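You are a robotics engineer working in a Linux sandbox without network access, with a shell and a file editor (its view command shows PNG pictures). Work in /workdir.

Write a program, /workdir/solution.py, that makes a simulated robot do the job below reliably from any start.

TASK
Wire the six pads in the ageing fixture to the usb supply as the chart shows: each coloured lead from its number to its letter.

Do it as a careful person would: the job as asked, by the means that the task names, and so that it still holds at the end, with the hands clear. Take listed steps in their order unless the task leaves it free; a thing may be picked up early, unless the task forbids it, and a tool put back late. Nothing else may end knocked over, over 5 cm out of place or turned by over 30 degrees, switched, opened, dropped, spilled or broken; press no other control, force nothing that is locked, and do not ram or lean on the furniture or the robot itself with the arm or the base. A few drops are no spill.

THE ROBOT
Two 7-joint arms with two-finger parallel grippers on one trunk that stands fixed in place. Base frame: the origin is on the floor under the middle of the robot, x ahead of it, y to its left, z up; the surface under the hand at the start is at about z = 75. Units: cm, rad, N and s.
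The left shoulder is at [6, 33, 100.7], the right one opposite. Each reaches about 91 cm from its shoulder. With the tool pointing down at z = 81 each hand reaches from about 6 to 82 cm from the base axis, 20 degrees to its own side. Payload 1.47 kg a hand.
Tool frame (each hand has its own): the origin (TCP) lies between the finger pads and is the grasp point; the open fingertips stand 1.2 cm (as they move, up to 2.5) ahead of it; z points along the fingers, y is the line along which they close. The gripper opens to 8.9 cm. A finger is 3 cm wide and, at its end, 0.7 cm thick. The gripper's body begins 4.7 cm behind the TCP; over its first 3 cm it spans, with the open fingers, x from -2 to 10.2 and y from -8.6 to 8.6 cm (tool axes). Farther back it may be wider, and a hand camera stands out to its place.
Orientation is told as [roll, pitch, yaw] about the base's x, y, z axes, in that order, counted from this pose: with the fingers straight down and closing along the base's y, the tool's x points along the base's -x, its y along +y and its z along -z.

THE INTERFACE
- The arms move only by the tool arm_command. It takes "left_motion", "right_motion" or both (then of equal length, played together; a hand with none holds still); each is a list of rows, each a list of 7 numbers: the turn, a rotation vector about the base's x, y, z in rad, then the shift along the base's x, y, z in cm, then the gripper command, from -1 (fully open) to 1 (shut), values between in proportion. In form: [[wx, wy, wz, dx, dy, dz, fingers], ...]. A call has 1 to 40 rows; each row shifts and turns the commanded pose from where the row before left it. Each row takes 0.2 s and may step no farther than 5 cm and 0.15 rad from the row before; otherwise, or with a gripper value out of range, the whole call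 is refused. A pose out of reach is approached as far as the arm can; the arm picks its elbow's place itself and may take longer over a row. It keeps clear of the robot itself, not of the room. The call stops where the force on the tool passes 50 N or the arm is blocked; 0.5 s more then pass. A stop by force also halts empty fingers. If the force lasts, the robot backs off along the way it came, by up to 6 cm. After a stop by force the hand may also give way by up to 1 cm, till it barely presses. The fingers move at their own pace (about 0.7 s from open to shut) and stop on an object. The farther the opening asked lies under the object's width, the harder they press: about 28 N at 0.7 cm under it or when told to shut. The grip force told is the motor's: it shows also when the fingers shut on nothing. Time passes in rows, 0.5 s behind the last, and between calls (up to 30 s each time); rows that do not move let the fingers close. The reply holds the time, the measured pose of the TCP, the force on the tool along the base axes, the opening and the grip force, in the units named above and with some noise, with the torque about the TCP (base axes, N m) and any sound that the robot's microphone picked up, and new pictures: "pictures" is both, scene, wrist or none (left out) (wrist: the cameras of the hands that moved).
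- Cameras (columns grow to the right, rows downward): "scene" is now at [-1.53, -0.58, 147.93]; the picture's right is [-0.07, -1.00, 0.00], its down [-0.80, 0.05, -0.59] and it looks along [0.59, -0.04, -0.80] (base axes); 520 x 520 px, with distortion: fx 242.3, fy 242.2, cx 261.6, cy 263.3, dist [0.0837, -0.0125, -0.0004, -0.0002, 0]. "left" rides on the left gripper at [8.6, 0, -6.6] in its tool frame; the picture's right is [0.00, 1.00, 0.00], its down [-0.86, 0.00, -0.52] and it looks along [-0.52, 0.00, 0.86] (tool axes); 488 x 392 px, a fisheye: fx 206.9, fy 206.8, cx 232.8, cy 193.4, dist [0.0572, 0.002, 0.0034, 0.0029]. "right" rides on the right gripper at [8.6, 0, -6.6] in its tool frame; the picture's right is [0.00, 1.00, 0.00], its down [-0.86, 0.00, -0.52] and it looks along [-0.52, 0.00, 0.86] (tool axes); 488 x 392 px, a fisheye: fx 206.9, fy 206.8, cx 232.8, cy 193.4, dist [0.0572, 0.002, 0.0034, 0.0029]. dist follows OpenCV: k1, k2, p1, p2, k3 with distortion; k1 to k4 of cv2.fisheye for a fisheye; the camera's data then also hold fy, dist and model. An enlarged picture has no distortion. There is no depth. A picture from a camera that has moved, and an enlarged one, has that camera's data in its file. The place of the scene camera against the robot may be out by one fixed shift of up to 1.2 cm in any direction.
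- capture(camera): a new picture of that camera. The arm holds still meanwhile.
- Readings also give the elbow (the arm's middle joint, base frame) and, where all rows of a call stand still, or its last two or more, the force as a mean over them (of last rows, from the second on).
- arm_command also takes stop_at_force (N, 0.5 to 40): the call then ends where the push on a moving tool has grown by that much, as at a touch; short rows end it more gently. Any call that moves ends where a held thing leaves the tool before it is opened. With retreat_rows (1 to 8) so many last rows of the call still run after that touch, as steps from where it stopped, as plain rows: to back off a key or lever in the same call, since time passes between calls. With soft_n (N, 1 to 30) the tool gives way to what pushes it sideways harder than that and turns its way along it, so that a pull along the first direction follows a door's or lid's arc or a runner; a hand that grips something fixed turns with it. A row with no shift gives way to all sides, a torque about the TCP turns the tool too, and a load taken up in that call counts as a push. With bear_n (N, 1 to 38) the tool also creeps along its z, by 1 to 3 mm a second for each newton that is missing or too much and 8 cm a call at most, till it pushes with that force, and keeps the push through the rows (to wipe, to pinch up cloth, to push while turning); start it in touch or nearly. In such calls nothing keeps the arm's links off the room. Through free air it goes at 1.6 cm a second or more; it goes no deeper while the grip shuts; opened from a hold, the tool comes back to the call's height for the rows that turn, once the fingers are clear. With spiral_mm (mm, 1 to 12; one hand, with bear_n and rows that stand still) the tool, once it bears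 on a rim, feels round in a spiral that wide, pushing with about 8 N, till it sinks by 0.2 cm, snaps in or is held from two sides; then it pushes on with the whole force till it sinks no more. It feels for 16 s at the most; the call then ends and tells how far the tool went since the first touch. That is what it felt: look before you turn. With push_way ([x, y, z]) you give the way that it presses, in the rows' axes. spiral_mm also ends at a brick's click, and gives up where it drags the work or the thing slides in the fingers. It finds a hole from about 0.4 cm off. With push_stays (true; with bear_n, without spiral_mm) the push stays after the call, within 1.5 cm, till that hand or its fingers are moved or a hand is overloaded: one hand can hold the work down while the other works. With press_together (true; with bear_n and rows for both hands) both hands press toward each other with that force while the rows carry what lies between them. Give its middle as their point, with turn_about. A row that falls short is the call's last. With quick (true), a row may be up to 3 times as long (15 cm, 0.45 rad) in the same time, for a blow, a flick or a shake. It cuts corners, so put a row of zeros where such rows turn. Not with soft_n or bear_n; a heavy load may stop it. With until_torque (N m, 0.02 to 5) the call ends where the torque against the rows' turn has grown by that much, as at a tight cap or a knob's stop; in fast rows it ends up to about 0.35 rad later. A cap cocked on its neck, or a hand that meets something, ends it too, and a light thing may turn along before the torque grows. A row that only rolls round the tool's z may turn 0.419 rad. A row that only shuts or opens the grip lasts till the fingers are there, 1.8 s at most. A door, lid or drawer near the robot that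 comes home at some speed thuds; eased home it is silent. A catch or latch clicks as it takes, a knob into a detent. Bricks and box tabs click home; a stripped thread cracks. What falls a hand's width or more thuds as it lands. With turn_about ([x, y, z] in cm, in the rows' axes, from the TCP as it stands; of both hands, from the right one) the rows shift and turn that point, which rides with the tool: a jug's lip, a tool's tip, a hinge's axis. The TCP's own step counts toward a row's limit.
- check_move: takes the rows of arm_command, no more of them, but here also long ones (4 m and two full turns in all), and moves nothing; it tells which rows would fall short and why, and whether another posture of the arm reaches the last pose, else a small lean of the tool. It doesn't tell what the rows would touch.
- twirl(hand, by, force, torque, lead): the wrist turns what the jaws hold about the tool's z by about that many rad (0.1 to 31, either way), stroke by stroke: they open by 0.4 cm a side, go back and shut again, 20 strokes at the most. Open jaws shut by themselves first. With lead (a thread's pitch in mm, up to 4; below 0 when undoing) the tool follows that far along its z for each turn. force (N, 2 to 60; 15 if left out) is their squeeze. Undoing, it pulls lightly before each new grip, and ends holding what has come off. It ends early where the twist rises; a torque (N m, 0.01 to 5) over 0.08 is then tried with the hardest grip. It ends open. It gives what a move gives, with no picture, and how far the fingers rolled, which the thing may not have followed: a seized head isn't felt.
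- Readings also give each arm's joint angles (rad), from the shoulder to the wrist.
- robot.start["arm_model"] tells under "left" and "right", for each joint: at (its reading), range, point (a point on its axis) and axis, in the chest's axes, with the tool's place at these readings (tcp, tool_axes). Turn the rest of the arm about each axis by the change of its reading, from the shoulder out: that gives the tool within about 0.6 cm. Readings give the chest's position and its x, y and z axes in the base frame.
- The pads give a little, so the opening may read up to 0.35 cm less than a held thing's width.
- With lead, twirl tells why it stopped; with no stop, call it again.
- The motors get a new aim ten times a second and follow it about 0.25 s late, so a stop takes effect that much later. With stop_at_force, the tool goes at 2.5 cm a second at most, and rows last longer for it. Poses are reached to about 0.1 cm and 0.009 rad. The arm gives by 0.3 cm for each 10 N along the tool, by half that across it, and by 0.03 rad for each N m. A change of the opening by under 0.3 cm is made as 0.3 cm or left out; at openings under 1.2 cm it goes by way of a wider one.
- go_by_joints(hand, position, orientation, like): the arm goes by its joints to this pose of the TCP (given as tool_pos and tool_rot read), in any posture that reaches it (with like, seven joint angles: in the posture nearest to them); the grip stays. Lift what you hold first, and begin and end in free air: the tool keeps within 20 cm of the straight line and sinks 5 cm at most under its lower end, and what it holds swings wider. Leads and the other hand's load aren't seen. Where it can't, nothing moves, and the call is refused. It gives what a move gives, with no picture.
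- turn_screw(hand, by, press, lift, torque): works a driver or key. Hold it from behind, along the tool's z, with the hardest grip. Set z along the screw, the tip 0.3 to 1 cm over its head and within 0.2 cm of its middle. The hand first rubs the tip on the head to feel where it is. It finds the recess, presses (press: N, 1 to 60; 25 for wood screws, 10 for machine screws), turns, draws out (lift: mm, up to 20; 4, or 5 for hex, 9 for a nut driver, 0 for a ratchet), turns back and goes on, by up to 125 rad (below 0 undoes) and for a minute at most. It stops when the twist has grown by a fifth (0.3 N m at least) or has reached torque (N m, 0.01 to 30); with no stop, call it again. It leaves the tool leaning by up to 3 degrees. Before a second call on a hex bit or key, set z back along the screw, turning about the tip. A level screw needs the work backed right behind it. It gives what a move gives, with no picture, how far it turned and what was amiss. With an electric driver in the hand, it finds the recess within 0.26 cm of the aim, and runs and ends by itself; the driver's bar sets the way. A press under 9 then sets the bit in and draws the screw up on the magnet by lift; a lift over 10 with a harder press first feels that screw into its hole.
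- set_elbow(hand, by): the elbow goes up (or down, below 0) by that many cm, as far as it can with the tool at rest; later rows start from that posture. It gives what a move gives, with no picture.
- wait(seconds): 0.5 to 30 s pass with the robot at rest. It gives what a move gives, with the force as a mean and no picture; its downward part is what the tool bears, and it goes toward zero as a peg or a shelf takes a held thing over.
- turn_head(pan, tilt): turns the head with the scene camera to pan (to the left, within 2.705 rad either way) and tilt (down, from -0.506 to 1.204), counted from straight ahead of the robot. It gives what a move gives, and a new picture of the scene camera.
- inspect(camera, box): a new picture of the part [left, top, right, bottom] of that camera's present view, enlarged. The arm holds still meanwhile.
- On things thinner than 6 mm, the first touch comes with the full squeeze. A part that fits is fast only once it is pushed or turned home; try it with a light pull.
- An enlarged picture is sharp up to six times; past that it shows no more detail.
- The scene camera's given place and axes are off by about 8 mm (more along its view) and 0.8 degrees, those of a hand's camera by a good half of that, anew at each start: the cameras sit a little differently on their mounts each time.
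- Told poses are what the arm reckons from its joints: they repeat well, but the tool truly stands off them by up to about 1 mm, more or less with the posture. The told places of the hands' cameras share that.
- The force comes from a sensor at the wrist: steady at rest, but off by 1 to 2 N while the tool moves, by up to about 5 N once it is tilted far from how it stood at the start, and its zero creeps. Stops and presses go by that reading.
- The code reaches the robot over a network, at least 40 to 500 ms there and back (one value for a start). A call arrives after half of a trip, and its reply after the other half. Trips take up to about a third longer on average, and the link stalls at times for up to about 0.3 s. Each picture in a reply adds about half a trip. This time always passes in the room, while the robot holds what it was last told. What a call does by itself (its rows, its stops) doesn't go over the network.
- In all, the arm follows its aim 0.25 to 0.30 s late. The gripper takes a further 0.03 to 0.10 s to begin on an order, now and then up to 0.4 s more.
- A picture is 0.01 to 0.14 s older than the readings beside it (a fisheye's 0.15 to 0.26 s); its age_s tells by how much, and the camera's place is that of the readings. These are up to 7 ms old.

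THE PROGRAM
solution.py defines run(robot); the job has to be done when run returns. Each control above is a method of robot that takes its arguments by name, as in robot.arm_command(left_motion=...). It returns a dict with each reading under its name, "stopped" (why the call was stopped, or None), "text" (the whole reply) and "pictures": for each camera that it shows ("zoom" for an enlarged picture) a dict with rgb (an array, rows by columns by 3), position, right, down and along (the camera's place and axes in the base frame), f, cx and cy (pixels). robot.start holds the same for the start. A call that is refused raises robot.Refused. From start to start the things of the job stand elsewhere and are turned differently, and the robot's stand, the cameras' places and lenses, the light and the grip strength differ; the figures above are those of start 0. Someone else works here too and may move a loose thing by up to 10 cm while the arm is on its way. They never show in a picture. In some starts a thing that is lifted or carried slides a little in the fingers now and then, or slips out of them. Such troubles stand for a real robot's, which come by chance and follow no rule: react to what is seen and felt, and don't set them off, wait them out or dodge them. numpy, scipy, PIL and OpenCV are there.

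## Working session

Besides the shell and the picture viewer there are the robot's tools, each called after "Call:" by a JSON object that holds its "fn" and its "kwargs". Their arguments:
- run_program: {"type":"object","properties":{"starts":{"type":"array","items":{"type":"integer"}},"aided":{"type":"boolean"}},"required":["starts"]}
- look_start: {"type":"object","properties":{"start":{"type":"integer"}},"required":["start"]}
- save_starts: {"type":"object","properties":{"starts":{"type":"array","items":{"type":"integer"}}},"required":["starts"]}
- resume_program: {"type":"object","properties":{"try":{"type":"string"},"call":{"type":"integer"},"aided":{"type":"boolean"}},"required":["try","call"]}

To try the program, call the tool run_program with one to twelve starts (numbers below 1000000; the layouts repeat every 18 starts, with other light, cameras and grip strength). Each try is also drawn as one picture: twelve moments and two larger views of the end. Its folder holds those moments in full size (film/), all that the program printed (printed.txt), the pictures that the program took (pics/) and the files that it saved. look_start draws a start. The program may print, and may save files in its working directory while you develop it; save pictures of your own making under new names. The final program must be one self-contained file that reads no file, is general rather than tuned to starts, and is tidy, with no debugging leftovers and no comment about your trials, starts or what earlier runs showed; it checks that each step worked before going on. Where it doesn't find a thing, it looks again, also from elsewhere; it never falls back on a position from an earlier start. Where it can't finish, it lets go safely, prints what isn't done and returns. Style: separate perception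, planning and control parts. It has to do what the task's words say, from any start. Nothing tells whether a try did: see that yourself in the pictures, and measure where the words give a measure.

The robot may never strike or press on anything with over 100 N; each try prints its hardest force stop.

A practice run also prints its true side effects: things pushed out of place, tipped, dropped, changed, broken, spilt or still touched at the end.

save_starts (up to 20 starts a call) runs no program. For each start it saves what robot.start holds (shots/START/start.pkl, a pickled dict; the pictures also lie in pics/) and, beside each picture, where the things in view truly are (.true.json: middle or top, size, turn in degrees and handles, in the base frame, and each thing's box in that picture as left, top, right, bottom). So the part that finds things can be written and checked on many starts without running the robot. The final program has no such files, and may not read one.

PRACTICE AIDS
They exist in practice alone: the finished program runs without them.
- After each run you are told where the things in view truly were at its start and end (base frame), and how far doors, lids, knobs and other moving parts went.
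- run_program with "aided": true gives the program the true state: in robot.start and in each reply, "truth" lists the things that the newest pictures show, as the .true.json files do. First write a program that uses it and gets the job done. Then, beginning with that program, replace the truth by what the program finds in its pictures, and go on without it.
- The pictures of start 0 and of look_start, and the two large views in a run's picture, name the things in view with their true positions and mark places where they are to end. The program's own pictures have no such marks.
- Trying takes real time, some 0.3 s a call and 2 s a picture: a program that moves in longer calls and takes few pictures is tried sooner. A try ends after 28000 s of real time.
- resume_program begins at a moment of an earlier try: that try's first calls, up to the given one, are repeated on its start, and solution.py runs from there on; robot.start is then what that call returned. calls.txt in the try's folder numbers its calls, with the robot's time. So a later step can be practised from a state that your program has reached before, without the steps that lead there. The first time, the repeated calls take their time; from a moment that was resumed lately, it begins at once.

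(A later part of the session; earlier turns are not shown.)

```bash
cd /workdir && cat src/40_plan.py
```

```text
# =============================================================================
# Planning
# =============================================================================

REACH = (30.0, 70.0)       # of the wrist from the shoulder, seen from above
LEAD_SPAN = 40.0           # how far a plug may be laid from its seated twin
CARRY_Z = 84.0
OVERHANG = 0.45            # of a plug's body past the fingers, in the best grip
ROOM = 6.6                 # from a box, for an upright grip on a plug that lies along it


@dataclass(frozen=True)
class Pose:
    """A place of the TCP; yaw counts on past a full turn, as the wrist winds."""
    position: np.ndarray
    yaw: float
    pitch: float = 0.0
    roll: float = 0.0

    def vector(self):
        return np.array([*self.position, self.roll, self.pitch, self.yaw])

    def axes(self):
        return tool_axes(self.roll, self.pitch, self.yaw)

    def shifted(self, shift):
        return replace(self, position=self.position + shift)

    def withdrawn(self, distance):
        return self.shifted(-distance * self.axes()[:, 2])

    def offset(self, points):
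        """How far points lie ahead of this pose, to its left and over it."""
        return (points - self.position) @ np.array([heading(self.yaw), across(self.yaw), UP]).T


@dataclass
class Grip:
    """A way to take hold of a lead; a direct grip is fit for pushing the plug home."""
    plug: Plug
    hand: str
    pose: Pose
    width: float
    direct: bool
    escape: np.ndarray
    cost: float
    landing: Pose = None

    def hover(self):
        """The pose that has the fingertips just over what is to be gripped."""
        return self.pose.withdrawn(self.plug.height if self.width > CORD else 0.6)


@dataclass
class Sweep:
    """A push along the table with the shut fingers."""
    plug: Plug
    hand: str
    pose: Pose
    way: np.ndarray
    cost: float


def bearing(hand, position):
    """The heading from a hand's shoulder to a position."""
    return np.arctan2(position[1] - 33.0 * SIDE[hand], position[0] - 6.0)


def wound(hand, position, yaw):
    """The yaw, give or take full turns, that lies in the wrist's range."""
    first = bearing(hand, position) - 0.15 * SIDE[hand]
    return first + SIDE[hand] * (SIDE[hand] * (yaw - first) % (2 * np.pi))


def stretch(hand, position):
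    """How far a position is from a hand's shoulder, seen from above."""
    return np.hypot(position[0] - 6.0, position[1] - 33.0 * SIDE[hand])


def in_reach(hand, pose):
    return all(REACH[0] < stretch(hand, part.position) < REACH[1] for part in (pose, pose.withdrawn(25.0)))


def gripper_hull():
    """Points on the nearly shut gripper and its camera, in the tool frame."""
    heights = np.arange(0, 14, 0.2)
    widths = np.interp(heights, [0, 1.8, 1.9, 4.5, 6.0, 6.4, 6.85, 7.2], [1.6, 1.75, 2.25, 2.65, 3.7, 4.35, 5.5, 6.1])
    return np.array([(x, side * min(width, 3.0 if x > 3 else width), FINGERTIP - height)
                     for height, width in zip(heights, widths) for side in (-1, 0, 1)
                     for x in ((-1.5, 0, 1.5) if height < 7.2 else (-2.0, 2.5, 5.4) if height < 8.4 else (-2.0, 2.5, 10.2))])


HULL = gripper_hull()


class Bench:
    """The two boxes, the socket for each plug, and which plugs are seated."""

    def __init__(self, panels, wiring):
        self.panels, self.wiring, self.seated = panels, wiring, set()
        self.forward = heading(panels[0].yaw)

    def socket(self, colour, kind):
        panel = self.panels[kind is SMALL]
        return Pose(panel.sockets()[self.wiring[colour, kind]], panel.yaw)

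    def hands_for(self, plug):
        """The hands that reach the plug's socket."""
        place = self.socket(*plug.end).position - 1.5 * self.forward
        nearest = min(SIDE, key=lambda hand: stretch(hand, place))
        return [hand for hand in SIDE if hand == nearest or stretch(hand, place) < REACH[1]]

    def loose_kinds(self, colour):
        return [kind for kind in (WIDE, SMALL) if (colour, kind) not in self.seated]

    def gap(self, point):
        return min(panel.distance(point) for panel in self.panels)

    def clears_plugs(self, pose):
        """Whether the gripper keeps off the seated plugs."""
        points = pose.position + HULL @ pose.axes().T
        return not any((np.abs(self.socket(*end).offset(points) + [2, 0, 0]) < [2, 1.0, 0.7]).all(1).any()
                       for end in self.seated)

    def is_clear(self, pose, margin=0.2):
        """Whether the gripper keeps off the boxes, the seated plugs and what stands behind the faces."""
        points = pose.position + HULL @ pose.axes().T
        for panel in self.panels:
            low = points[:, 2] < TABLE_Z + BOX_HEIGHT + margin / 4
            behind = (points - panel.centre) @ heading(panel.yaw) > 3.0
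            if np.any((panel.distance(points) < margin) & (low | behind)):
                return False
        return self.clears_plugs(pose)

    def shade(self, end, point):
        """How much a seated plug and the start of its cord would be in the way to a point (0 to 1)."""
        ahead, aside, _ = self.socket(*end).offset(point)
        return float((0.6 * ramp(ahead, -7, 2) + 0.4 * ramp(ahead, -11, 4)) * (1 - ramp(abs(aside), 3.5, 2)))

    def burial(self, colour, point):
        """How likely a lead is to hang across a point once both its plugs are seated."""
        first, second = (self.socket(colour, kind) for kind in (WIDE, SMALL))
        ahead, aside, _ = first.shifted((second.position - first.position) / 2).offset(point)
        span = np.linalg.norm(second.position - first.position)
        sag = 0.6 * (52 - span) * max(1 - (2 * aside / span) ** 2, 0) ** 0.7
        spread = 2 + 0.25 * sag
        return (sag > 0) * 2 / spread * np.exp(-0.5 * ((ahead + 4 + sag) / spread) ** 2)


def opening_for(width):
    return max(width + 0.65, 1.3)


def holding_pose(hand, point, yaw, opening, lean, height):
    """The pose that has the point between the fingertips, the lower one at a height over the table."""
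    axis = tool_axes(lean, 0.0, yaw)[:, 2]
    z = TABLE_Z + height + FINGERTIP * np.cos(lean) + (opening / 2 + FINGER_THICKNESS) * abs(np.sin(lean))
    position = point + axis * (z - point[2]) / axis[2]
    return Pose(position, wound(hand, position, yaw), 0.0, lean)


def holds(around):
    """The places along a lead where it may be gripped: (point, yaw, width, overhang, cost)."""
    plug, kind = around.plug, around.plug.kind
    for overhang in (OVERHANG, 0.8, 1.15, 1.5, 1.85, -0.1, -0.7, -1.3, -1.9):
        point = plug.centre + (kind.length / 2 - overhang - FINGER_WIDTH / 2) * heading(plug.yaw) + 0.1 * UP
        cords, bulk, cover = around.areas(point, plug.yaw, FINGER_WIDTH + 0.4, kind.width + 2.0)
        yield point, plug.yaw, kind.width, overhang, abs(overhang - OVERHANG) + 0.4 * cords + 6 * bulk + 3 * cover
    for (front, _), (point, _), (back, _) in zip(around.cord[1:], around.cord[3:], around.cord[5:]):
        yaw = np.arctan2(*(front - back)[1::-1])
        cords, bulk, _ = around.areas(point, yaw, FINGER_WIDTH + 0.4, CORD + 2.2)
        overhang = np.linalg.norm(point - plug.centre)
        yield point, yaw, CORD, overhang, 4 + 0.2 * overhang + 4 * cords + 10 * bulk


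def repeats(pose, earlier):
    """How many of the earlier poses were at about this place."""
    return sum(np.linalg.norm(other.position - pose.position) < 0.8 for other in earlier if other)


def plan_grip(around, bench, hands, tries, seat=True):
    """The best grip on a plug, or None; without seat it is only to be moved."""
    plug, grips = around.plug, []
    for (point, yaw, width, overhang, cost), hand, flip in product(holds(around), hands, (0.0, np.pi)):
        on_body = width > CORD
        for lean in (0.0, 0.09, -0.09, 0.17, -0.17) if on_body else (0.0,):
            height = 0.15 if on_body and not lean else 0.0
            pose = holding_pose(hand, point, yaw + flip, opening_for(width), lean, height)
            if bench.is_clear(pose):
                break
        else:
            continue
        direct = (seat and not flip and OVERHANG <= overhang <= plug.kind.length - 1.3
                  and hand in bench.hands_for(plug))
        slide = 6.0 if not on_body else 2.5 * around.is_crossed()
        escape = (-slide if overhang > 0 else slide) * heading(plug.yaw)
        if not (in_reach(hand, pose.shifted(escape)) and bench.is_clear(pose.shifted(escape + 0.3 * UP))):
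            escape = np.zeros(3)
        if in_reach(hand, pose) and (on_body or escape.any()):
            cost += (5 * (not direct) + 0.5 * bool(flip) + 4 * abs(lean) + 0.1 * abs(pose.yaw)
                     + 2 * repeats(pose, [earlier.pose for earlier in tries]))
            grips.append(Grip(plug, hand, pose, width, direct, escape, cost))
    return min(grips, key=lambda grip: grip.cost, default=None)


def plan_landing(around, grip, bench, tries):
    """Where the fingers come down shut, if other cords lie so near that open ones might take them in."""
    def clutter(pose, width):
        tips = pose.withdrawn(-FINGERTIP).position + 0.2 * heading(pose.yaw)
        return around.areas(tips, pose.yaw, FINGER_WIDTH + 0.8, width)[0]

    hover, options = grip.hover(), []
    if clutter(hover, grip.width + 2.4) < 0.15:
        return None
    for radius, turn in ((0.0, 0.0), *product((1.0, 2.0, 3.0, 4.0), np.radians(np.arange(0, 360, 30)))):
        pose = hover.shifted(radius * heading(hover.yaw + turn))
        if not radius or in_reach(grip.hand, pose) and bench.is_clear(pose):
            used = repeats(pose, [earlier.landing for earlier in tries if isinstance(earlier, Grip)])
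            options.append((clutter(pose, 1.7) + 0.12 * radius + 0.5 * used, pose))
    return min(options, key=lambda option: option[0])[1]


def plan_sweep(plug, bench, tries):
    """A sweep that brings a plug out from close by a box, or None."""
    sweeps = []
    for back, hand, side in product((0.3, 1.5, 3.0), SIDE, (-1, 1)):
        point = plug.centre * [1, 1, 0] - back * heading(plug.yaw) + TABLE_Z * UP
        gap = bench.gap(point)
        start = max(gap - 2.6, 0.85)
        pose = holding_pose(hand, point + (gap - start) * bench.forward, bench.panels[0].yaw + side * np.pi / 2,
                            0.0, -0.5 * side, 0.0)
        if in_reach(hand, pose) and bench.clears_plugs(pose):
            cost = 0.3 * back + 0.1 * abs(pose.yaw) + 3 * repeats(pose, [earlier.pose for earlier in tries])
            sweeps.append(Sweep(plug, hand, pose, (start - ROOM + 1.2) * bench.forward, cost))
    return min(sweeps, key=lambda sweep: sweep.cost, default=None)


def plan_order(table, plugs, bench, tries):
    """The loose plugs by lead, in the order that leaves the fewest of them covered."""
    leads = defaultdict(list)
    for plug in plugs:
        leads[plug.colour].append(plug)

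    def harm(first, second):
        covered = sum(5 * max(bench.shade(plug.end, other.centre) for plug in leads[first])
                      + 3 * bench.burial(first, other.centre) for other in leads[second])
        return (covered + sum(5 * min(table.cover(plug, second) / 0.3, 1) for plug in leads[first])
                + 0.05 * bench.gap(leads[first][0].centre) + 20 * (len(bench.loose_kinds(second)) < 2)
                + 8 * max(max(len(tries[plug.end]) for plug in leads[first]) - 5, 0))

    harms = {pair: harm(*pair) for pair in permutations(leads, 2)}
    order = min(permutations(leads), key=lambda order: sum(harms[pair] for pair in combinations(order, 2)))
    return [leads[colour] for colour in order]


def plan_next(table, plugs, bench, tries):
    """The grip or sweep to go for next, or None."""
    def grip_on(plug, seat=True):
        return plan_grip(Surroundings(table, plug), bench, SIDE, tries[plug.end], seat)

    def move_first(in_the_way):
        """A grip that moves one of these plugs aside, or None."""
        grips = (grip_on(plug, False) for plug in in_the_way if len(tries[plug.end]) < 3)
        return next((grip for grip in grips if grip), None)

    def first_cost(grip, lead):
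        socket, cost = bench.socket(*grip.plug.end), 0.3 * grip.cost
        for twin in lead:
            if twin is not grip.plug:
                cost += (0.4 * max(np.linalg.norm(twin.centre - socket.position) - 28, 0)
                         + 1.5 * (bench.gap(twin.centre) < bench.gap(grip.plug.centre))
                         + 8 * bench.shade(grip.plug.end, twin.centre))
        return cost

    for plug in sorted(plugs, key=lambda plug: bench.gap(plug.centre)):
        if bench.gap(plug.centre) < ROOM and len(tries[plug.end]) < 8:
            grip, sweep = grip_on(plug), plan_sweep(plug, bench, tries[plug.end])
            if sweep and (grip is None or grip.width == CORD):
                return move_first(other for other in plugs if other is not plug
                                  and np.linalg.norm(other.centre - plug.centre - sweep.way) < 4.0) or sweep
            if grip and not grip.direct:
                return grip
    leads = plan_order(table, plugs, bench, tries)
    shaded = move_first(other for first, second in combinations(leads, 2) for other in second
                        if any(bench.shade(plug.end, other.centre) > 0.75 for plug in first))
    if shaded:
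        return shaded
    for lead in leads:
        grips = [grip for grip in map(grip_on, lead) if grip]
        if grips:
            return min(grips, key=lambda grip: first_cost(grip, lead))
    return None


def look_pose(grip, bench):
    """A pose from which the hand's camera looks steeply down on the plug."""
    centre = grip.plug.centre * [1, 1, 0] + (TABLE_Z + 11.8) * UP
    for ahead, back in ((4, 0), (2, 0), (0, 0), (2, 3), (0, 3), (0, 6)):
        pose = Pose(centre + ahead * heading(grip.pose.yaw) - back * bench.forward, grip.pose.yaw)
        if in_reach(grip.hand, pose) and bench.is_clear(pose, 0.8):
            return pose
    return grip.pose.withdrawn(9.0)


def plan_laying(grip, table, bench, turn=0.0, lean=0.0):
    """The pose that lays the gripped plug on a free spot from which it can go to its socket."""
    plug, yaw, options = grip.plug, grip.plug.yaw + turn, []
    target, twin = bench.socket(*plug.end), (plug.colour, SMALL if plug.kind is WIDE else WIDE)
    clutter = cv2.GaussianBlur(np.float32(1 - table.shares["mat"]), (0, 0), 0.6 / table.step)
    footprint = patch(-1.2 * heading(yaw), heading(yaw), across(yaw), 9.0, 5.0, 0.5)
    others = sum(table.shares[colour] for colour in COLOURS if colour not in (plug.colour, "black"))
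    inside = ndimage.distance_transform_edt(np.pad(table.table, 1))[1:-1, 1:-1] * table.step
    for spot in patch(plug.centre, heading(0.0), across(0.0), 61, 61, 1.0).reshape(-1, 3):
        shift = spot - plug.centre
        if (np.linalg.norm(shift) < 5 or table.at(inside, spot[None])[0] < 7 or bench.gap(spot) < ROOM + 3
                or twin in bench.seated and np.linalg.norm(spot - bench.socket(*twin).position) > LEAD_SPAN):
            continue
        crossed = table.at(others, np.linspace(plug.centre, spot, 60)).mean() / CORD
        cost = (30 * table.at(clutter, spot + footprint).mean() + (0.15 + 0.6 * crossed) * np.linalg.norm(shift)
                + 0.1 * max(-shift @ heading(yaw), 0) + 0.03 * np.linalg.norm(spot - target.position))
        options.append((cost, spot))
    for _, spot in sorted(options, key=lambda option: option[0]):
        point = spot + (grip.pose.position - plug.centre) @ heading(plug.yaw) * heading(yaw)
        pose = holding_pose(grip.hand, point, grip.pose.yaw + turn, plug.kind.height, lean, 0.0)
        if (abs(pose.yaw - grip.pose.yaw - turn) < 1 and in_reach(grip.hand, pose) and bench.is_clear(pose, 1.0)
                and any(all(stretch(hand, spot + [0, y, 0]) < REACH[1] for y in (-4, 4))
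                        for hand in bench.hands_for(plug))):
            return pose
    return None


def carry_path(start, goal, bench):
    """Poses at carrying height from start to over the goal; the turn is made well off the boxes."""
    def raised(pose, distance):
        position = pose.position * [1, 1, 0] + CARRY_Z * UP
        beyond = (position - bench.panels[0].centre) @ bench.forward + distance
        return Pose(position - max(beyond, 0) * bench.forward, pose.yaw)

    distance = 11.0 if abs(start.yaw - goal.yaw) > 2.2 else 7.0
    return [raised(start, distance), raised(goal, distance), raised(goal, 0.0)]
```

```bash
cd /workdir && cat src/30_plugs.py src/50_control.py
```

```text
# =============================================================================
# Perception: the leads on the table
# =============================================================================

@dataclass
class Plug:
    """A loose plug: the middle of its body and the way its tip points."""
    colour: str
    kind: Kind
    centre: np.ndarray
    yaw: float
    on_edge: bool = False
    score: float = 0.0

    @property
    def end(self):
        return self.colour, self.kind

    @property
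    def height(self):
        return self.parts()[0][3]

    @property
    def fit(self):
        """The score for each cm^2 of the body: about 1.3 for a plug in plain view."""
        return self.score / (self.kind.length * self.kind.width)

    def parts(self):
        """Body, tip and sleeve, each as (middle along the plug, length, width, height)."""
        k, order = self.kind, -1 if self.on_edge else 1
        return ((0.0, k.length, *(k.width, k.height)[::order]),
                ((k.length + k.tip_length) / 2, k.tip_length, *(k.tip_width, k.tip_height)[::order]),
                (-k.length / 2 - k.sleeve, 2 * k.sleeve, 1.2 * CORD, 1.2 * CORD))


def ramp(values, middle, width):
    return np.clip((values - middle) / width + 0.5, 0, 1)


def is_mat(hue, saturation):
    return (hue > 140) & (hue < 200) & (saturation > 0.35)


def levelled(view):
    """The picture, with its exposure evened out by the green mat."""
    rgb = view.rgb.astype(np.float32) / 255
    hue, saturation, value = cv2.split(cv2.cvtColor(rgb, cv2.COLOR_RGB2HSV))
    mat = is_mat(hue, saturation) & (value > 0.15)
    return rgb * np.float32(0.6 / np.percentile(value[mat], 60) if mat.any() else 1)


def colour_shares(rgb):
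    """How far each pixel shows each lead's colour, bare metal and the mat."""
    hue, saturation, value = cv2.split(cv2.cvtColor(rgb, cv2.COLOR_RGB2HSV))
    lit, strong = ramp(saturation * value, 0.085, 0.04), ramp(saturation, 0.36, 0.16)
    bands = {"red": (-40, 12), "orange": (12, 36), "yellow": (36, 110), "mat": (110, 203), "blue": (203, 320)}
    hue = (hue + 40) % 360 - 40
    shares = {name: lit * strong * ((hue >= low) & (hue < high)) for name, (low, high) in bands.items()}
    neutral = 1 - lit * strong
    shares["white"] = neutral * ramp(value, 0.55, 0.15)
    shares["black"] = neutral * (1 - ramp(value, 0.38, 0.1))
    shares["metal"] = neutral - shares["white"] - shares["black"]
    return shares


class TableMap:
    """The table from above, out of pictures taken from one place; rows run along x."""

    def __init__(self, views, panels, centre, size, step):
        self.eye, self.step = views[0].position, step
        level = np.array([centre[0], centre[1], TABLE_Z + WIDE.height / 2])
        self.points = patch(level, across(0.0), heading(0.0), size[1], size[0], step)
        rgb = np.zeros(self.points.shape, np.float32)
        seen = np.zeros(rgb.shape[:2], bool)
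        for view in views:
            inside = view.shows(self.points)
            rgb[inside] = view.sample(self.points, levelled(view))[inside]
            seen |= inside
        self.rgb = rgb
        shares = colour_shares(rgb)
        span = int(4.5 / step) | 1
        mat = np.pad(np.uint8(shares["mat"] > 0.5), span)
        table = cv2.morphologyEx(mat, cv2.MORPH_CLOSE, np.ones((span, span), np.uint8))[span:-span, span:-span] > 0
        self.table = table & seen & ((self.points - panels[0].centre) @ heading(panels[0].yaw) < -0.3)
        self.shares = {name: np.float32(share * self.table) for name, share in shares.items()}

    def at(self, image, points):
        """An image laid out like the map, at the points."""
        cells = (np.asarray(points)[..., :2] - self.points[0, 0, :2]) / self.step
        return ndimage.map_coordinates(image, np.moveaxis(cells, -1, 0), order=1)

    def window(self, centre, radius):
        low, high = ((centre[:2] + side * radius - self.points[0, 0, :2]) / self.step for side in (-1, 1))
        return tuple(slice(max(int(a), 0), max(int(b) + 1, 0)) for a, b in zip(low, high))

    def outlines(self, plug, points, margin=0.0):
        """How far each of the plug's parts hides the points from the eye."""
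        axes = np.array([heading(plug.yaw), across(plug.yaw)])
        sight = plug.centre - self.eye
        slope = np.append(axes @ sight / -sight[2], 0.0)
        normal = np.array([-slope[1], slope[0]]) / (np.linalg.norm(slope) + 1e-9)
        u, v = np.moveaxis((points - plug.centre) @ axes.T, -1, 0)
        found = []
        for middle, length, width, height in plug.parts():
            outside = np.maximum.reduce([
                np.abs(u - middle) - (length + height * abs(slope[0])) / 2,
                np.abs(v) - (width + height * abs(slope[1])) / 2,
                np.abs((u - middle) * normal[0] + v * normal[1]) - np.abs(normal) @ [length, width] / 2])
            found.append(np.float32(1 - ramp(outside, margin, 2 * self.step)))
        return found[0], found[1] * (1 - found[0]), found[2] * (1 - found[0])

    def evidence(self, colour, where):
        """How much each cell of a window speaks for a plug's body, tip and sleeve."""
        own, mat = self.shares[colour][where], self.shares["mat"][where] + ~self.table[where]
        neutral = sum(self.shares[name][where] for name in ("white", "black", "metal"))
        if colour in ("white", "black"):
            return own - mat, 0.6 * (neutral - mat) - 0.3 * own, 1.5 * own - mat
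        return own - mat - 0.5 * neutral, 0.6 * (neutral - mat) - 0.3 * own, 1.5 * own - mat

    def cover(self, plug, colour):
        """The cm^2 of the plug's body on which a cord of that colour lies."""
        where = self.window(plug.centre, 3.0)
        return (self.outlines(plug, self.points[where], -0.2)[0] * self.shares[colour][where]).sum() * self.step ** 2

    def fit_plug(self, colour, kind, near):
        """The plug of that colour and kind that best fits the map near a point, flat or on its edge."""
        flat = self.fit_shape(Plug(colour, kind, near, 0.0))
        if flat.fit > 0.95:
            return flat
        on_edge = self.fit_shape(Plug(colour, kind, near, 0.0, True))
        return on_edge if on_edge.score > flat.score + 0.6 else flat

    def fit_shape(self, model):
        """The model plug, shifted and turned to where it fits the map best."""
        colour, near = model.colour, model.centre
        where = self.window(near, 4.6)
        points, evidence = self.points[where], self.evidence(colour, where)
        skip = max(int(0.15 / self.step), 1)
        coarse = [np.ascontiguousarray(layer[::skip, ::skip], np.float32) for layer in evidence]
        grid = patch(near, across(0.0), heading(0.0), 6.2, 6.2, self.step * skip)
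        if np.any(np.less(coarse[0].shape, grid.shape[:2])):
            return model
        guesses = []
        for yaw in np.radians(np.arange(0, 360, 10)):
            masks = self.outlines(replace(model, yaw=yaw), grid)
            scores = sum(cv2.matchTemplate(layer, mask, cv2.TM_CCORR) for layer, mask in zip(coarse, masks))
            row, column = np.unravel_index(scores.argmax(), scores.shape)
            guesses.append((scores.max(), *(points[row * skip, column * skip] + near - grid[0, 0])[:2], yaw))
        guess = np.array(max(guesses)[1:])

        def posed(x, score=0.0):
            centre = np.array([x[0], x[1], TABLE_Z + model.kind.height / 2])
            return replace(model, centre=centre, yaw=wrap(x[2]), score=score)

        close = sum(self.outlines(posed(guess), points, 0.5)) > 0
        points, evidence = points[close], [layer[close] for layer in evidence]

        def misfit(x):
            return -sum(mask @ layer for mask, layer in zip(self.outlines(posed(x), points), evidence)) * self.step ** 2

        result = minimize(misfit, guess, method="Nelder-Mead", options={
            "initial_simplex": np.vstack([guess, guess + 0.08 * np.eye(3)]), "xatol": 0.005, "fatol": 0.01})
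        return posed(result.x, -result.fun)

    def plugs(self, colour, kinds, least=0.5):
        """The loose plugs of a colour, one of each kind at the most."""
        thick = cv2.GaussianBlur(self.shares[colour], (0, 0), 0.55 / self.step)
        spots = []
        while len(spots) < len(kinds) + 4 and thick.max() > 0.4:
            near = self.points[np.unravel_index(thick.argmax(), thick.shape)]
            spots.append([self.fit_plug(colour, kind, near) for kind in kinds])
            where = self.window(near, 5.0)
            taken = self.outlines(max(spots[-1], key=lambda plug: plug.score), self.points[where], 0.5)[0]
            thick[where] *= (taken == 0) & (np.linalg.norm(self.points[where] - near, axis=-1) > 1.0)
        options = [[None] + [spot[i] for spot in spots if spot[i].fit > least] for i in range(len(kinds))]
        choices = [[plug for plug in choice if plug] for choice in product(*options)]
        return max((plugs for plugs in choices
                    if all(np.linalg.norm(a.centre - b.centre) > 1.2 for a, b in combinations(plugs, 2))),
                   key=lambda plugs: sum(plug.score for plug in plugs))

    def trace_cord(self, plug, length=12.0):
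        """Points along the plug's cord, half a cm apart, each with the heading toward the plug."""
        share = cv2.GaussianBlur(self.shares[plug.colour], (0, 0), 0.12 / self.step)
        point = plug.centre - (plug.kind.length / 2 + plug.kind.sleeve) * heading(plug.yaw)
        yaw, turns, path = plug.yaw, np.linspace(-0.5, 0.5, 21), []
        for _ in range(int(2 * length)):
            ways = np.array([heading(yaw + turn) for turn in turns])
            support = self.at(share, point - ways[:, None] * np.linspace(0.3, 1.5, 7)[:, None]).mean(1)
            best = np.argmax(support - 0.1 * np.abs(turns))
            if support[best] < 0.35:
                break
            point, yaw = point - 0.5 * ways[best], yaw + turns[best]
            path.append((point, yaw))
        return path


class Surroundings:
    """What lies on and round a plug and would be in the fingers' way."""

    def __init__(self, table, plug):
        self.table, self.plug = table, plug
        self.cord = table.trace_cord(plug)
        where = table.window(plug.centre, 17.0)
        points = table.points[where]
        own = sum(table.outlines(plug, points, 0.2))
        for point, _ in self.cord:
            near = table.window(point, 1.0)
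            own[tuple(slice(a.start - b.start, a.stop - b.start) for a, b in zip(near, where))] += (
                np.linalg.norm(table.points[near][..., :2] - point[:2], axis=-1) < 0.45)
        self.clutter = np.float32(1 - table.shares["mat"])
        self.clutter[where] *= own < 0.5
        disc = cv2.getStructuringElement(cv2.MORPH_ELLIPSE, (int(0.75 / table.step) | 1,) * 2)
        self.bulk = cv2.morphologyEx(self.clutter, cv2.MORPH_OPEN, disc)
        self.cover = np.zeros_like(self.clutter)
        body = table.outlines(plug, points, -0.2)[0]
        self.cover[where] = body * sum(table.shares[name][where] for name in COLOURS if name != plug.colour)
        self.clutter += self.cover

    def is_crossed(self):
        """Whether another cord lies on the plug or right by its tip."""
        plug, kind = self.plug, self.plug.kind
        end = plug.centre + (kind.length / 2 + kind.tip_length / 2) * heading(plug.yaw)
        return (self.areas(plug.centre, plug.yaw, kind.length, kind.width)[2] > 0.1
                or self.areas(end, plug.yaw, kind.tip_length, kind.width + 1.5)[0] > 0.25)

    def areas(self, centre, yaw, length, width):
        """The cm^2 of cords, of thicker things, and of cords on top of the plug, in a rectangle."""
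        points = patch(centre, heading(yaw), across(yaw), length, width, 0.1)
        return [0.01 * self.table.at(layer, points).sum() for layer in (self.clutter, self.bulk, self.cover)]
# =============================================================================
# Control
# =============================================================================

STIFFNESS = np.array([[25.0, 0.0, -9.5], [0.0, 13.0, 0.0], [-9.5, 0.0, 17.0]])   # N/cm: outward, sideways, up


class Rig:
    """The robot with its last readings and the errors of its cameras."""

    def __init__(self, robot):
        self.robot = robot
        self.readings = dict(robot.start)
        self.errors = {camera: np.zeros(6) for camera in ("scene", "left", "right")}
        self.sounds = []
        self.lenses = dict(robot.start["pictures"])
        self.arms = {hand: Arm(self, hand) for hand in SIDE}

    def call(self, control, **arguments):
        reply = getattr(self.robot, control)(**arguments)
        self.readings.update(reply)
        self.sounds += re.findall(r"heard: (.*)", reply["text"])
        if re.findall(r"heard: (?!snap)", reply["text"]) or reply.get("stopped") and not arguments.get("stop_at_force"): log('  !!', reply.get('time'), control, re.findall(r"heard: (.*)", reply["text"]), reply.get("stopped")) #DBG
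        return reply

    def heard(self, sound):
        """Whether that sound came since it was last asked about."""
        others = [other for other in self.sounds if sound not in other]
        came, self.sounds = len(others) < len(self.sounds), others
        return came

    def capture(self, camera):
        return View(self.call("capture", camera=camera)["pictures"][camera], self.errors[camera])

    def wide_view(self, camera):
        """The camera as it stands now, without a new picture."""
        lens = self.lenses[camera]
        if camera in self.arms:
            pose = self.arms[camera].pose
            right, down, along = np.array([[0, 1, 0], [-0.855, 0, -0.518], [-0.518, 0, 0.855]]) @ pose.axes().T
            lens = {**lens, "right": right, "down": down, "along": along,
                    "position": pose.position + pose.axes() @ CAMERA_MOUNT}
        return View(lens, self.errors[camera])

    def enlarge(self, camera, points):
        """An enlarged picture that takes in the points."""
        wide = self.wide_view(camera)
        pixels = wide.project(np.reshape(points, (-1, 3)))
        size = np.array(wide.rgb.shape[1::-1])
        half = np.clip(np.ptp(pixels, axis=0).max() / 2, size.max() / 13, size.min() / 2 - 1)
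        middle = np.clip((pixels.min(0) + pixels.max(0)) / 2, half, size - 1 - half)
        box = [int(v) for v in (*(middle - half), *(middle + half))]
        return View(self.call("inspect", camera=camera, box=box)["pictures"]["zoom"], self.errors[camera])


class Arm:
    """Moves one hand through poses and works its fingers."""

    REST_JOINTS = (0.6, -1.12, -0.75, 2.3, -0.67, 1.77, -2.78)

    def __init__(self, rig, hand):
        self.rig, self.hand = rig, hand
        self.fingers = -1.0
        self.rest = Pose(np.array([28.0, 52.0 * SIDE[hand], 105.0]), 0.3 * SIDE[hand])

    def reading(self, name):
        return np.array(self.rig.readings[f"{self.hand}_{name}"], float)

    @property
    def pose(self):
        position, (roll, pitch, yaw) = self.reading("tool_pos"), self.reading("tool_rot")
        about = bearing(self.hand, position) + SIDE[self.hand] * (np.pi + self.reading("joint angles")[6])
        return Pose(position, about + wrap(yaw - about), pitch, roll)

    def rows(self, poses, step):
        """Rows from the present pose through the given ones."""
        rows, last = [], self.pose
        for pose in poses:
            start, change = last.vector(), pose.vector() - last.vector()
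            count = int(max(np.linalg.norm(change[:3]) / step, np.abs(change[3:]).sum() / 0.145)) + 1
            for i in range(count):
                before, after = (tool_axes(*(start + change * k / count)[3:]) for k in (i, i + 1))
                turn = Rotation.from_matrix(after @ before.T).as_rotvec()
                rows.append([*turn.tolist(), *(change[:3] / count).tolist(), self.fingers])
            last = pose
        return rows

    def still(self, count):
        return [[0.0] * 6 + [self.fingers]] * count

    def play(self, rows, **options):
        """Plays rows, up to the first stop; returns the last reply."""
        for first in range(0, len(rows), 40):
            reply = self.rig.call("arm_command", **{f"{self.hand}_motion": rows[first:first + 40]}, **options)
            if reply["stopped"]:
                break
        return reply

    def move(self, *poses, step=4.5, settle=0, **options):
        """Goes through the poses; tells whether the hand got to the last one."""
        reply = self.play(self.rows(poses, step) + self.still(settle), **options)
        miss = self.pose.vector() - poses[-1].vector()
        return not reply["stopped"] and np.linalg.norm(miss[:3]) < 0.6 and np.abs(miss[3:]).max() < 0.05

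    def settle(self, pose):
        """Goes to a pose close by, as exactly as the arm can."""
        for _ in range(4):
            self.move(pose, step=1.0, settle=1)
            if np.abs(self.pose.position - pose.position).max() < 0.05:
                break

    def feel(self, way, force, step=0.1):
        """Creeps along a way till the push has grown by the force; tells whether it did."""
        count = int(np.linalg.norm(way) / step) + 1
        rows = [[0.0, 0.0, 0.0, *(way / count).tolist(), self.fingers]] * count
        return bool(self.play(rows + self.still(1), stop_at_force=force)["stopped"])

    def press(self, force, shift=0.0):
        """Shifts the arm's aim, and further by as much as adds that force against something firm."""
        yaw = bearing(self.hand, self.pose.position)
        axes = np.array([heading(yaw), across(yaw), UP])
        shift = shift + np.linalg.solve(STIFFNESS, axes @ force) @ axes
        count = int(np.linalg.norm(shift) / 0.35) + 1
        self.play([[0.0, 0.0, 0.0, *(shift / count).tolist(), self.fingers]] * count + self.still(2))

    def rock(self, turn, point):
        """Turns the tool a little about a point, which is given in the tool frame."""
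        rows = [[*(turn / 5).tolist(), 0.0, 0.0, 0.0, self.fingers]] * 5
        self.play(rows + self.still(2), turn_about=(self.pose.axes() @ point).tolist())

    @property
    def force(self):
        return self.reading("wrist_force")

    @property
    def opening(self):
        return float(self.reading("gripper_width"))

    def set_opening(self, width):
        """Sets the opening that the next rows ask for."""
        self.fingers = float(np.clip(1 - 2 * width / FULL_OPENING, -1, 1))

    def grip(self, width):
        self.set_opening(width)
        self.play(self.still(1))

    def park(self):
        """Takes the hand to its place of rest, with the elbow out and the wrist unwound."""
        pose = self.pose
        if pose.position[2] < 100 or abs(pose.yaw) < np.pi:
            if np.linalg.norm(pose.position - self.rest.position) > 1:
                self.move(replace(pose, position=pose.position * [1, 1, 0] + max(pose.position[2], 88) * UP), self.rest)
        if np.abs(self.reading("joint angles") - self.REST_JOINTS).max() > 0.6:
            self.rig.call("go_by_joints", hand=self.hand, position=self.rest.position.tolist(),
                          orientation=[0.0, 0.0, self.rest.yaw], like=list(self.REST_JOINTS))
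```

```bash
cd /workdir && cat src/10_camera.py src/20_bench.py src/25_calib.py src/60_survey.py
```

```text
"""Wires six pads to a USB supply as the chart on the bench shows.

Perception finds the socket rows, the chart and the plugs in the pictures.
Planning picks the next plug, the hand and the grip.  Control moves the arms.
Units: cm, rad, N; everything is in the robot's base frame unless noted.
"""
import re
from collections import defaultdict
from dataclasses import dataclass, replace
from itertools import combinations, permutations, product

import cv2
import numpy as np
from scipy import ndimage
from scipy.optimize import least_squares, linear_sum_assignment, minimize
from scipy.spatial.transform import Rotation

# =============================================================================
# Sizes of the parts and of the robot
# =============================================================================

TABLE_Z = 75.0
SOCKET_HEIGHT = 4.2       # middle of a socket over the table
SOCKET_PITCH = 4.5
LABEL_HEIGHT = 1.9        # middle of a label over its socket
BOX_WIDTH, BOX_DEPTH, BOX_HEIGHT = 28.0, 11.0, 8.0
CORD = 0.36               # thickness of a lead
COLOURS = ("red", "orange", "yellow", "blue", "white", "black")

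FINGERTIP = 2.55          # ahead of the TCP at small openings
FINGER_WIDTH, FINGER_THICKNESS = 3.0, 0.45
FULL_OPENING = 8.9
CAMERA_MOUNT = np.array([8.6, 0.0, -6.6])
SIDE = {"left": 1, "right": -1}
UP = np.array([0.0, 0.0, 1.0])


@dataclass(frozen=True)
class Kind:
    """Shape of a plug: its body, the metal tip ahead of it, the sleeve behind it."""
    name: str
    length: float
    width: float
    height: float
    tip_length: float
    tip_width: float
    tip_height: float
    sleeve: float = 0.8


WIDE = Kind("wide", 2.8, 1.6, 0.9, 1.05, 1.2, 0.45)
SMALL = Kind("small", 2.5, 1.3, 0.8, 0.7, 0.84, 0.26)


# =============================================================================
# Geometry
# =============================================================================

def heading(yaw):
    return np.array([np.cos(yaw), np.sin(yaw), 0.0])


def across(yaw):
    """The level unit vector to the left of a heading."""
    return np.array([-np.sin(yaw), np.cos(yaw), 0.0])


def wrap(angle):
    return (angle + np.pi) % (2 * np.pi) - np.pi


def tool_axes(roll=0.0, pitch=0.0, yaw=0.0):
    """The tool's axes (columns) for an orientation as the robot tells it."""
    return Rotation.from_euler("xyz", [roll, pitch, yaw]).as_matrix() @ np.diag([-1.0, 1.0, -1.0])


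class View:
    """A picture and its camera; error is the camera's (turn, shift) off its told pose."""

    def __init__(self, picture, error=np.zeros(6)):
        self.picture = picture
        self.rgb = picture["rgb"]
        u, _, vt = np.linalg.svd(np.array([picture[k] for k in ("right", "down", "along")], float))
        told = u @ vt
        self.axes = Rotation.from_rotvec(error[:3]).as_matrix().T @ told
        self.position = np.asarray(picture["position"], float) + error[3:] @ told
        self.focal = np.array([picture["f"], picture.get("fy", picture["f"])], float)
        self.centre = np.array([picture["cx"], picture["cy"]], float)
        self.model = picture.get("model")
        self.dist = np.asarray(picture.get("dist", ()), float)

    def _stretch(self, r2):
        """The lens's radial stretch."""
        k = self.dist if self.model == "fisheye" else self.dist[[0, 1, 4]]
        return 1 + sum(c * r2 ** (i + 1) for i, c in enumerate(k))

    def project(self, points):
        c = (np.asarray(points, float) - self.position) @ self.axes.T
        if self.model == "fisheye":
            r = np.hypot(c[..., :1], c[..., 1:2]) + 1e-12
            xy = c[..., :2] / r * np.arctan2(r, c[..., 2:])
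        else:
            xy = c[..., :2] / np.maximum(c[..., 2:], 1e-3)
        if self.model:
            xy = xy * self._stretch(np.minimum((xy ** 2).sum(-1, keepdims=True), 3.0))
        return xy * self.focal + self.centre

    def rays(self, pixels):
        seen = xy = (np.asarray(pixels, float) - self.centre) / self.focal
        for _ in range(15 if self.model else 0):
            xy = seen / self._stretch((xy ** 2).sum(-1, keepdims=True))
        r = np.hypot(xy[..., :1], xy[..., 1:]) + 1e-12
        angle = r if self.model == "fisheye" else np.arctan(r)
        return np.concatenate([xy / r * np.sin(angle), np.cos(angle)], -1) @ self.axes

    def on_plane(self, pixels, point, normal=UP):
        rays = self.rays(pixels)
        return self.position + rays * ((point - self.position) @ normal / (rays @ normal))[..., None]

    def shows(self, points, margin=2):
        pixels = self.project(points)
        size = np.array(self.rgb.shape[1::-1])
        return ((pixels >= margin) & (pixels <= size - 1 - margin)).all(-1)

    def sample(self, points, image=None):
        """The picture (or an image laid out like it) at a 2-D array of points."""
        pixels = self.project(points).astype(np.float32)
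        return cv2.remap(self.rgb if image is None else image, pixels[..., 0], pixels[..., 1],
                         cv2.INTER_LINEAR, borderMode=cv2.BORDER_REPLICATE)


def patch(centre, right, down, width, height, step):
    """A grid of points on a plane, laid out like a picture."""
    u = np.arange(-width / 2 + step / 2, width / 2, step)
    v = np.arange(-height / 2 + step / 2, height / 2, step)
    return centre + u[None, :, None] * right + v[:, None, None] * down


# =============================================================================
# Perception: the socket rows and the chart
# =============================================================================

@dataclass
class Panel:
    """A row of six sockets; yaw is the way in which a plug goes in."""
    centre: np.ndarray
    yaw: float

    def sockets(self):
        return self.centre + np.outer(2.5 - np.arange(6), across(self.yaw)) * SOCKET_PITCH

    def with_neighbours(self):
        """This row, and the two that it could be mistaken for: one socket to either side."""
        return [Panel(self.centre + n * SOCKET_PITCH * across(self.yaw), self.yaw) for n in (0, -1, 1)]

    def distance(self, points):
        """Level distance of points from the box."""
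        d = np.asarray(points) - self.centre
        ahead = np.abs(d @ heading(self.yaw) - BOX_DEPTH / 2) - BOX_DEPTH / 2
        aside = np.abs(d @ across(self.yaw)) - BOX_WIDTH / 2
        return np.hypot(np.maximum(ahead, 0), np.maximum(aside, 0))


def grey(rgb):
    return rgb.astype(np.float32).mean(-1)


def ink(rgb, size):
    """How much darker than its ground each pixel is (0 to 1), for marks under size pixels."""
    level = cv2.GaussianBlur(grey(rgb), (0, 0), 0.5)
    ground = cv2.morphologyEx(cv2.GaussianBlur(level, (0, 0), 1.0), cv2.MORPH_CLOSE,
                              np.ones((size, size), np.uint8))
    return np.clip(1 - level / (ground + 1), 0, 1)


def blobs(mask, least):
    """The pixels (column, row) of each connected part of a mask."""
    labels, _ = ndimage.label(mask, np.ones((3, 3)))
    found = []
    for i, where in enumerate(ndimage.find_objects(labels), 1):
        rows, columns = np.nonzero(labels[where] == i)
        if len(rows) >= least:
            found.append(np.column_stack([columns + where[1].start, rows + where[0].start]))
    return found


def find_panels(view):
    """The rows of six dark slots in a picture of the head camera, the widest slots first."""
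    level = (TABLE_Z + SOCKET_HEIGHT) * UP
    size = int(view.focal[0] / 60) | 1
    darkness = ink(view.rgb, size)
    marks, widths = [], []
    for pixels in blobs(darkness > 0.25, 3):
        middle = view.on_plane(pixels.mean(0), level)
        ahead = (middle - view.position) * [1, 1, 0]
        if middle[0] < 0 or np.linalg.norm(ahead) > 130:
            continue
        on_face = view.on_plane(pixels, middle, np.array([1.0, 0.0, 0.0]))
        width, height = on_face[:, 1:].std(0) * 12 ** 0.5
        if 0.6 < width < 2.0 and height < min(0.75 * width, 1.1):
            marks.append(middle)
            widths.append(width)
    marks, widths, rows = np.array(marks), np.array(widths), []
    for a, b in combinations(range(len(marks)), 2):
        span = (marks[a] - marks[b]) * np.sign(marks[a][1] - marks[b][1])
        yaw = np.arctan2(-span[0], span[1])
        if abs(np.linalg.norm(span) - 5 * SOCKET_PITCH) > 1.0 or abs(yaw) > 0.8:
            continue
        expected = np.linspace(marks[a], marks[b], 6)
        gaps = np.linalg.norm(expected[:, None] - marks, axis=-1)
        if gaps.min(1).max() < 0.35:
            members = gaps.argmin(1)
            rows.append((widths[members].mean(), Panel(marks[members].mean(0), yaw)))
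    return [panel for _, panel in sorted(rows, key=lambda row: -row[0])]


def find_slots(view, panel, reach):
    """The pixels of the middles of the panel's slots, by socket, sought within reach (cm)."""
    step, found = 0.04, {}
    for index, socket in enumerate(panel.sockets()):
        points = patch(socket, -across(panel.yaw), -UP, 3.0 + 2 * reach, 1.6 + 2 * reach, step)
        sight = socket - view.position
        if not view.shows(socket, 8) or sight @ heading(panel.yaw) < 0.3 * np.linalg.norm(sight):
            continue
        level = cv2.GaussianBlur(grey(view.sample(points)), (0, 0), 1.0)
        ground = cv2.morphologyEx(level, cv2.MORPH_CLOSE, np.ones((31, 31), np.uint8))
        darkness = 1 - level / (ground + 1)
        nearest = reach
        for cells in blobs(darkness > 0.4, 60):
            width, height = cells.std(0) * step * 12 ** 0.5
            filled = len(cells) * step ** 2 / (width * height + 1e-6)
            if not (0.75 < width < 1.6 and 0.2 < height < 0.8 and filled > 0.9):
                continue
            near = np.zeros(level.shape, np.uint8)
            near[cells[:, 1], cells[:, 0]] = 1
            weight = np.clip(darkness - 0.25, 0, 0.3) * cv2.dilate(near, np.ones((5, 5), np.uint8))
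            middle = (points * weight[..., None]).sum((0, 1)) / weight.sum()
            if np.linalg.norm(middle - socket) < nearest:
                nearest, found[index] = np.linalg.norm(middle - socket), view.project(middle)
    return found


def find_again(view, panel):
    """The panel where this view has it, if that is a few cm from where it is thought to be."""
    shifts = sorted(product(range(-3, 4), repeat=2), key=np.linalg.norm)
    return max((Panel(panel.centre + [x, y, 0], panel.yaw) for x, y in shifts),
               key=lambda shifted: len(find_slots(view, shifted, 0.7)))


def glyph(darkness):
    """A printed sign, centred and scaled to a standard size, as a unit vector."""
    moments = cv2.moments(darkness)
    x, y = moments["m10"] / moments["m00"], moments["m01"] / moments["m00"]
    sx, sy = np.sqrt(np.array([moments["mu20"], moments["mu02"]]) / moments["m00"]) / 7
    shape = cv2.warpAffine(darkness, np.array([[sx, 0, x - 16 * sx], [0, sy, y - 16 * sy]]), (33, 33),
                           flags=cv2.INTER_LINEAR | cv2.WARP_INVERSE_MAP)
    shape = cv2.GaussianBlur(shape, (0, 0), 1.5)
    shape -= shape.mean()
    return shape.ravel() / np.linalg.norm(shape)


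def read_labels(view, panel):
    """The signs printed over the panel's sockets."""
    signs = []
    for socket in panel.sockets():
        points = patch(socket + LABEL_HEIGHT * UP, -across(panel.yaw), -UP, 2.8, 2.4, 0.04)
        level = grey(view.sample(points))
        darkness = 1 - level / np.percentile(level, 70)
        signs.append(glyph(np.clip(darkness / darkness.max() - 0.25, 0, 1).astype(np.float32)))
    return np.array(signs)


def name_colour(rgb, paper):
    """The name of a printed colour, seen beside white paper."""
    colour = np.float32(rgb / paper)
    hue, saturation, value = cv2.cvtColor(colour[None, None], cv2.COLOR_RGB2HSV)[0, 0]
    if value < 0.4:
        return "black"
    if saturation < 0.3:
        return "white"
    hues = {"red": 0, "orange": 22, "yellow": 48, "blue": 220}
    return min(hues, key=lambda name: abs(wrap(np.radians(hue - hues[name]))))


def find_bars(rgb):
    """The left and right ends of the chart's strongly coloured bars, from the top."""
    hue, saturation, value = cv2.split(cv2.cvtColor(rgb, cv2.COLOR_RGB2HSV))
    coloured = np.uint8((saturation > 120) & (value > 50) & ((hue < 35) | (hue > 100)))
    bars = []
    for pixels in blobs(cv2.morphologyEx(coloured, cv2.MORPH_CLOSE, np.ones((1, 15), np.uint8)), 60):
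        middle = pixels.mean(0)
        axis = np.linalg.svd(pixels - middle, full_matrices=False)[2][0]
        axis = axis * np.sign(axis[0])
        along, aside = (pixels - middle) @ axis, (pixels - middle) @ [-axis[1], axis[0]]
        length, thickness = np.ptp(along), np.ptp(aside) + 1
        if 5 < length / thickness < 16 and axis[0] > 0.85 and len(pixels) > 0.5 * length * thickness:
            bars.append((middle + along.min() * axis, middle + along.max() * axis))
    bars, stack = np.array(bars).reshape(-1, 2, 2), np.zeros((0, 2, 2))
    for bar in bars:
        span = bar[1] - bar[0]
        offsets = (bars - bar) @ np.array([span, [-span[1], span[0]]]).T / (span @ span)
        alike = bars[(np.abs(offsets) < [0.2, 0.9]).all((1, 2))]
        if len(alike) > len(stack):
            stack = alike[np.argsort(alike[:, 0, 1])]
    return stack if len(stack) >= 3 else None


def read_chart(rgb):
    """Each colour's pair of signs (left, right of its bar), or None if the chart isn't clear."""
    bars = find_bars(rgb)
    if bars is None:
        return None
    unit, margin = 300, 150
    drop = unit * np.linalg.norm(bars[-1].mean(0) - bars[0].mean(0)) / np.linalg.norm(bars[:, 1] - bars[:, 0], axis=1).mean()
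    top = unit - drop / 2
    corners = np.float32([[margin, top], [margin + unit, top], [margin, top + drop], [margin + unit, top + drop]])
    sheet = cv2.warpPerspective(rgb, cv2.getPerspectiveTransform(np.float32(bars[[0, -1]].reshape(4, 2)), corners),
                                (2 * unit, 2 * unit))
    darkness = ink(sheet, 31)
    columns = []
    for low, high in ((margin - 110, margin - 10), (margin + unit + 10, margin + unit + 110)):
        signs = []
        for pixels in blobs(darkness > 0.35, 60):
            (left, upper), (right, lower) = pixels.min(0), pixels.max(0)
            if low < left and right < high and 26 < lower - upper < 60 and right - left > 10:
                cut = darkness[max(upper - 2, 0):lower + 3, left - 2:right + 3]
                signs.append(((upper + lower) // 2, glyph(np.clip(cut / cut.max() - 0.25, 0, 1))))
        columns.append([s for s in signs if sum(abs(s[0] - other[0]) < 15 for other in signs) == 1])
    chart = {}
    for row, number in columns[0]:
        for other_row, letter in columns[1]:
            if abs(row - other_row) < 10:
                line = sheet[row - 4:row + 5].astype(np.float32)
                paper = np.median(line[:, margin - 22:margin - 10], (0, 1))
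                colour = name_colour(np.median(line[:, margin + 12:margin + 50], (0, 1)), paper)
                if colour in chart:
                    return None
                chart[colour] = (number, letter)
    return chart if len(chart) == 6 else None


def match_signs(signs, labels):
    """For each of the chart's signs the socket that bears it, or None if that is in doubt."""
    likeness = np.array(signs) @ labels.T
    _, order = linear_sum_assignment(-likeness)
    matched = likeness[:, order]
    own = np.diag(matched)
    lead = own[:, None] + own[None, :] - matched - matched.T + np.eye(len(own))
    return order if own.min() > 0.6 and lead.min() > 0.05 else None


# =============================================================================
# Perception: where the cameras truly sit
# =============================================================================

def adjust(sightings, panels, errors, spread, free_panels):
    """Fits the cameras' errors (and the panels, if free) to the slots that were seen.

    sightings: (camera, picture, panel's index, {socket: pixel}); spread: how far
    off (rad, cm) a camera may be.  Returns the panels, the errors and the misfit in cm.
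    """
    cameras = sorted({sighting[0] for sighting in sightings})
    known = np.array([[*panel.centre, panel.yaw] for panel in panels])

    def unpack(x):
        rows = known + free_panels * x[:known.size].reshape(known.shape)
        return ([Panel(row[:3], row[3]) for row in rows],
                {**errors, **dict(zip(cameras, x[known.size:].reshape(-1, 6)))})

    def misses(x):
        fitted, offsets = unpack(x)
        gaps = []
        for camera, picture, index, slots in sightings:
            view = View(picture, offsets[camera])
            sights = fitted[index].sockets()[list(slots)] - view.position
            gaps.append(np.cross(sights, view.rays(list(slots.values()))))
        return np.concatenate(gaps)

    def residuals(x):
        fitted, offsets = unpack(x)
        priors = [offsets[camera] / np.repeat(spread, 3) for camera in cameras]
        heights = [(panel.centre[2] - TABLE_Z - SOCKET_HEIGHT) / 0.02 for panel in fitted]
        return np.concatenate([misses(x).ravel() / 0.04, *priors, heights, x[:known.size] / 3])

    start = np.concatenate([np.zeros(known.size), *(errors[camera] for camera in cameras)])
    x = least_squares(residuals, start, loss="soft_l1", f_scale=2.0, x_scale="jac").x
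    return (*unpack(x), float(np.median(np.linalg.norm(misses(x), axis=1))))


class Unfinished(Exception):
    """The job can't go on."""


def box_corners(centre, size):
    return np.array([centre + np.array(size) * [x, y, z] / 2 for x in (-1, 1) for y in (-1, 1) for z in (-1, 1)])


def survey_panels(rig):
    """Finds the supply and the fixture with the head camera; also gives its close views of them."""
    for x, y in ((68, -5), (58, 5), (76, -15), (62, 20), (62, -30), (50, -5)):
        wide = rig.enlarge("scene", box_corners(np.array([x, y, 82.0]), (30, 90, 14)))
        panels = find_panels(wide)
        if len(panels) == 2:
            return panels, wide
    raise Unfinished("the supply and the fixture were not found")


def survey_chart(rig, panels, wide):
    """For each colour and kind of plug, the index of its socket."""
    middle = (panels[0].centre + panels[1].centre) / 2
    for attempt in range(6):
        views = [rig.enlarge("scene", box_corners(panel.centre, (4, 30, 8))) for panel in panels]
        bars = find_bars(wide.rgb)
        if bars is not None:
            ends = wide.position + 100 * wide.rays(bars.reshape(-1, 2))
            close = rig.enlarge("scene", ends.mean(0) + (ends - ends.mean(0)) * (2.1 + 0.15 * attempt))
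            chart = read_chart(close.rgb)
            if chart:
                orders = [match_signs([signs[k] for signs in chart.values()], read_labels(views[k], panels[k]))
                          for k in (0, 1)]
                if all(order is not None for order in orders):
                    return {(colour, kind): int(index) for kind, order in zip((WIDE, SMALL), orders)
                            for colour, index in zip(chart, order)}, views
        wide = rig.enlarge("scene", box_corners(middle + [20, 0, 15], (20, 60 + 10 * attempt, 30)))
    raise Unfinished("the chart could not be read")


def calibration_poses(hand, panel):
    """Poses from which a hand's camera sees a panel from different sides."""
    side = SIDE[hand]
    for back, aside, up, yaw, pitch, roll in ((11, 2, 10, 0.15, -0.35, 0.0), (7, -5, 6, 0.15, 0.0, 0.0),
                                             (8, 0, 8, 0.5, -0.1, -0.4), (9, -3, 8, 0.3, -0.1, 0.4),
                                             (10, 0, 7, 0.9, 0.0, 0.0), (13, 4, 8, 1.6, 0.0, 0.0)):
        position = panel.centre - back * heading(panel.yaw) + side * aside * across(panel.yaw) + up * UP
        yield Pose(position, panel.yaw + side * yaw, pitch, side * roll)


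def calibrate(rig, panels, head_views):
    """Measures the panels with the hands' cameras, and each camera's error by them."""
    def sight(index, panel, reach):
        found = [(hand, picture, index, find_slots(View(picture, rig.errors[hand]), panel, reach))
                 for hand, picture in shots]
        return [sighting for sighting in found if len(sighting[3]) >= 2]

    head_sightings = [("scene", view.picture, index, find_slots(view, panels[index], 1.0))
                      for index, view in enumerate(head_views)]
    spacing = np.linalg.norm(panels[0].centre - panels[1].centre)
    panels, shots = list(panels), []
    for hand, arm in rig.arms.items():
        own = max((0, 1), key=lambda index: panels[index].centre[1] * SIDE[hand])
        views = []
        for pose in calibration_poses(hand, panels[own]):
            arm.move(pose, settle=1)
            views.append(rig.capture(hand))
        arm.park()
        panels[own] = find_again(views[0], panels[own])
        shots += [(hand, view.picture) for view in views]
    for reach in (1.8, 0.8, 0.5):
        if reach == 0.5:
            panels = [max(panel.with_neighbours(), key=lambda row: sum(len(s[3]) for s in sight(0, row, reach)))
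                      for panel in panels]
        sightings = sight(0, panels[0], reach) + sight(1, panels[1], reach)
        panels, rig.errors, misfit = adjust(sightings, panels, rig.errors, (0.015, 0.7), True)
    log([len(s[3]) for s in sightings], [[*p.centre.round(2).tolist(), round(p.yaw, 3)] for p in panels], '%.3f' % misfit, spacing) #DBG
    if misfit > 0.1 or abs(np.linalg.norm(panels[0].centre - panels[1].centre) - spacing) > 2.0:
        raise Unfinished("the sockets could not be measured")
    _, rig.errors, misfit = adjust(head_sightings, panels, rig.errors, (0.015, 0.9), False)
    log([len(s[3]) for s in head_sightings], {k: v.round(4).tolist() for k, v in rig.errors.items()}, misfit) #DBG
    return panels
```

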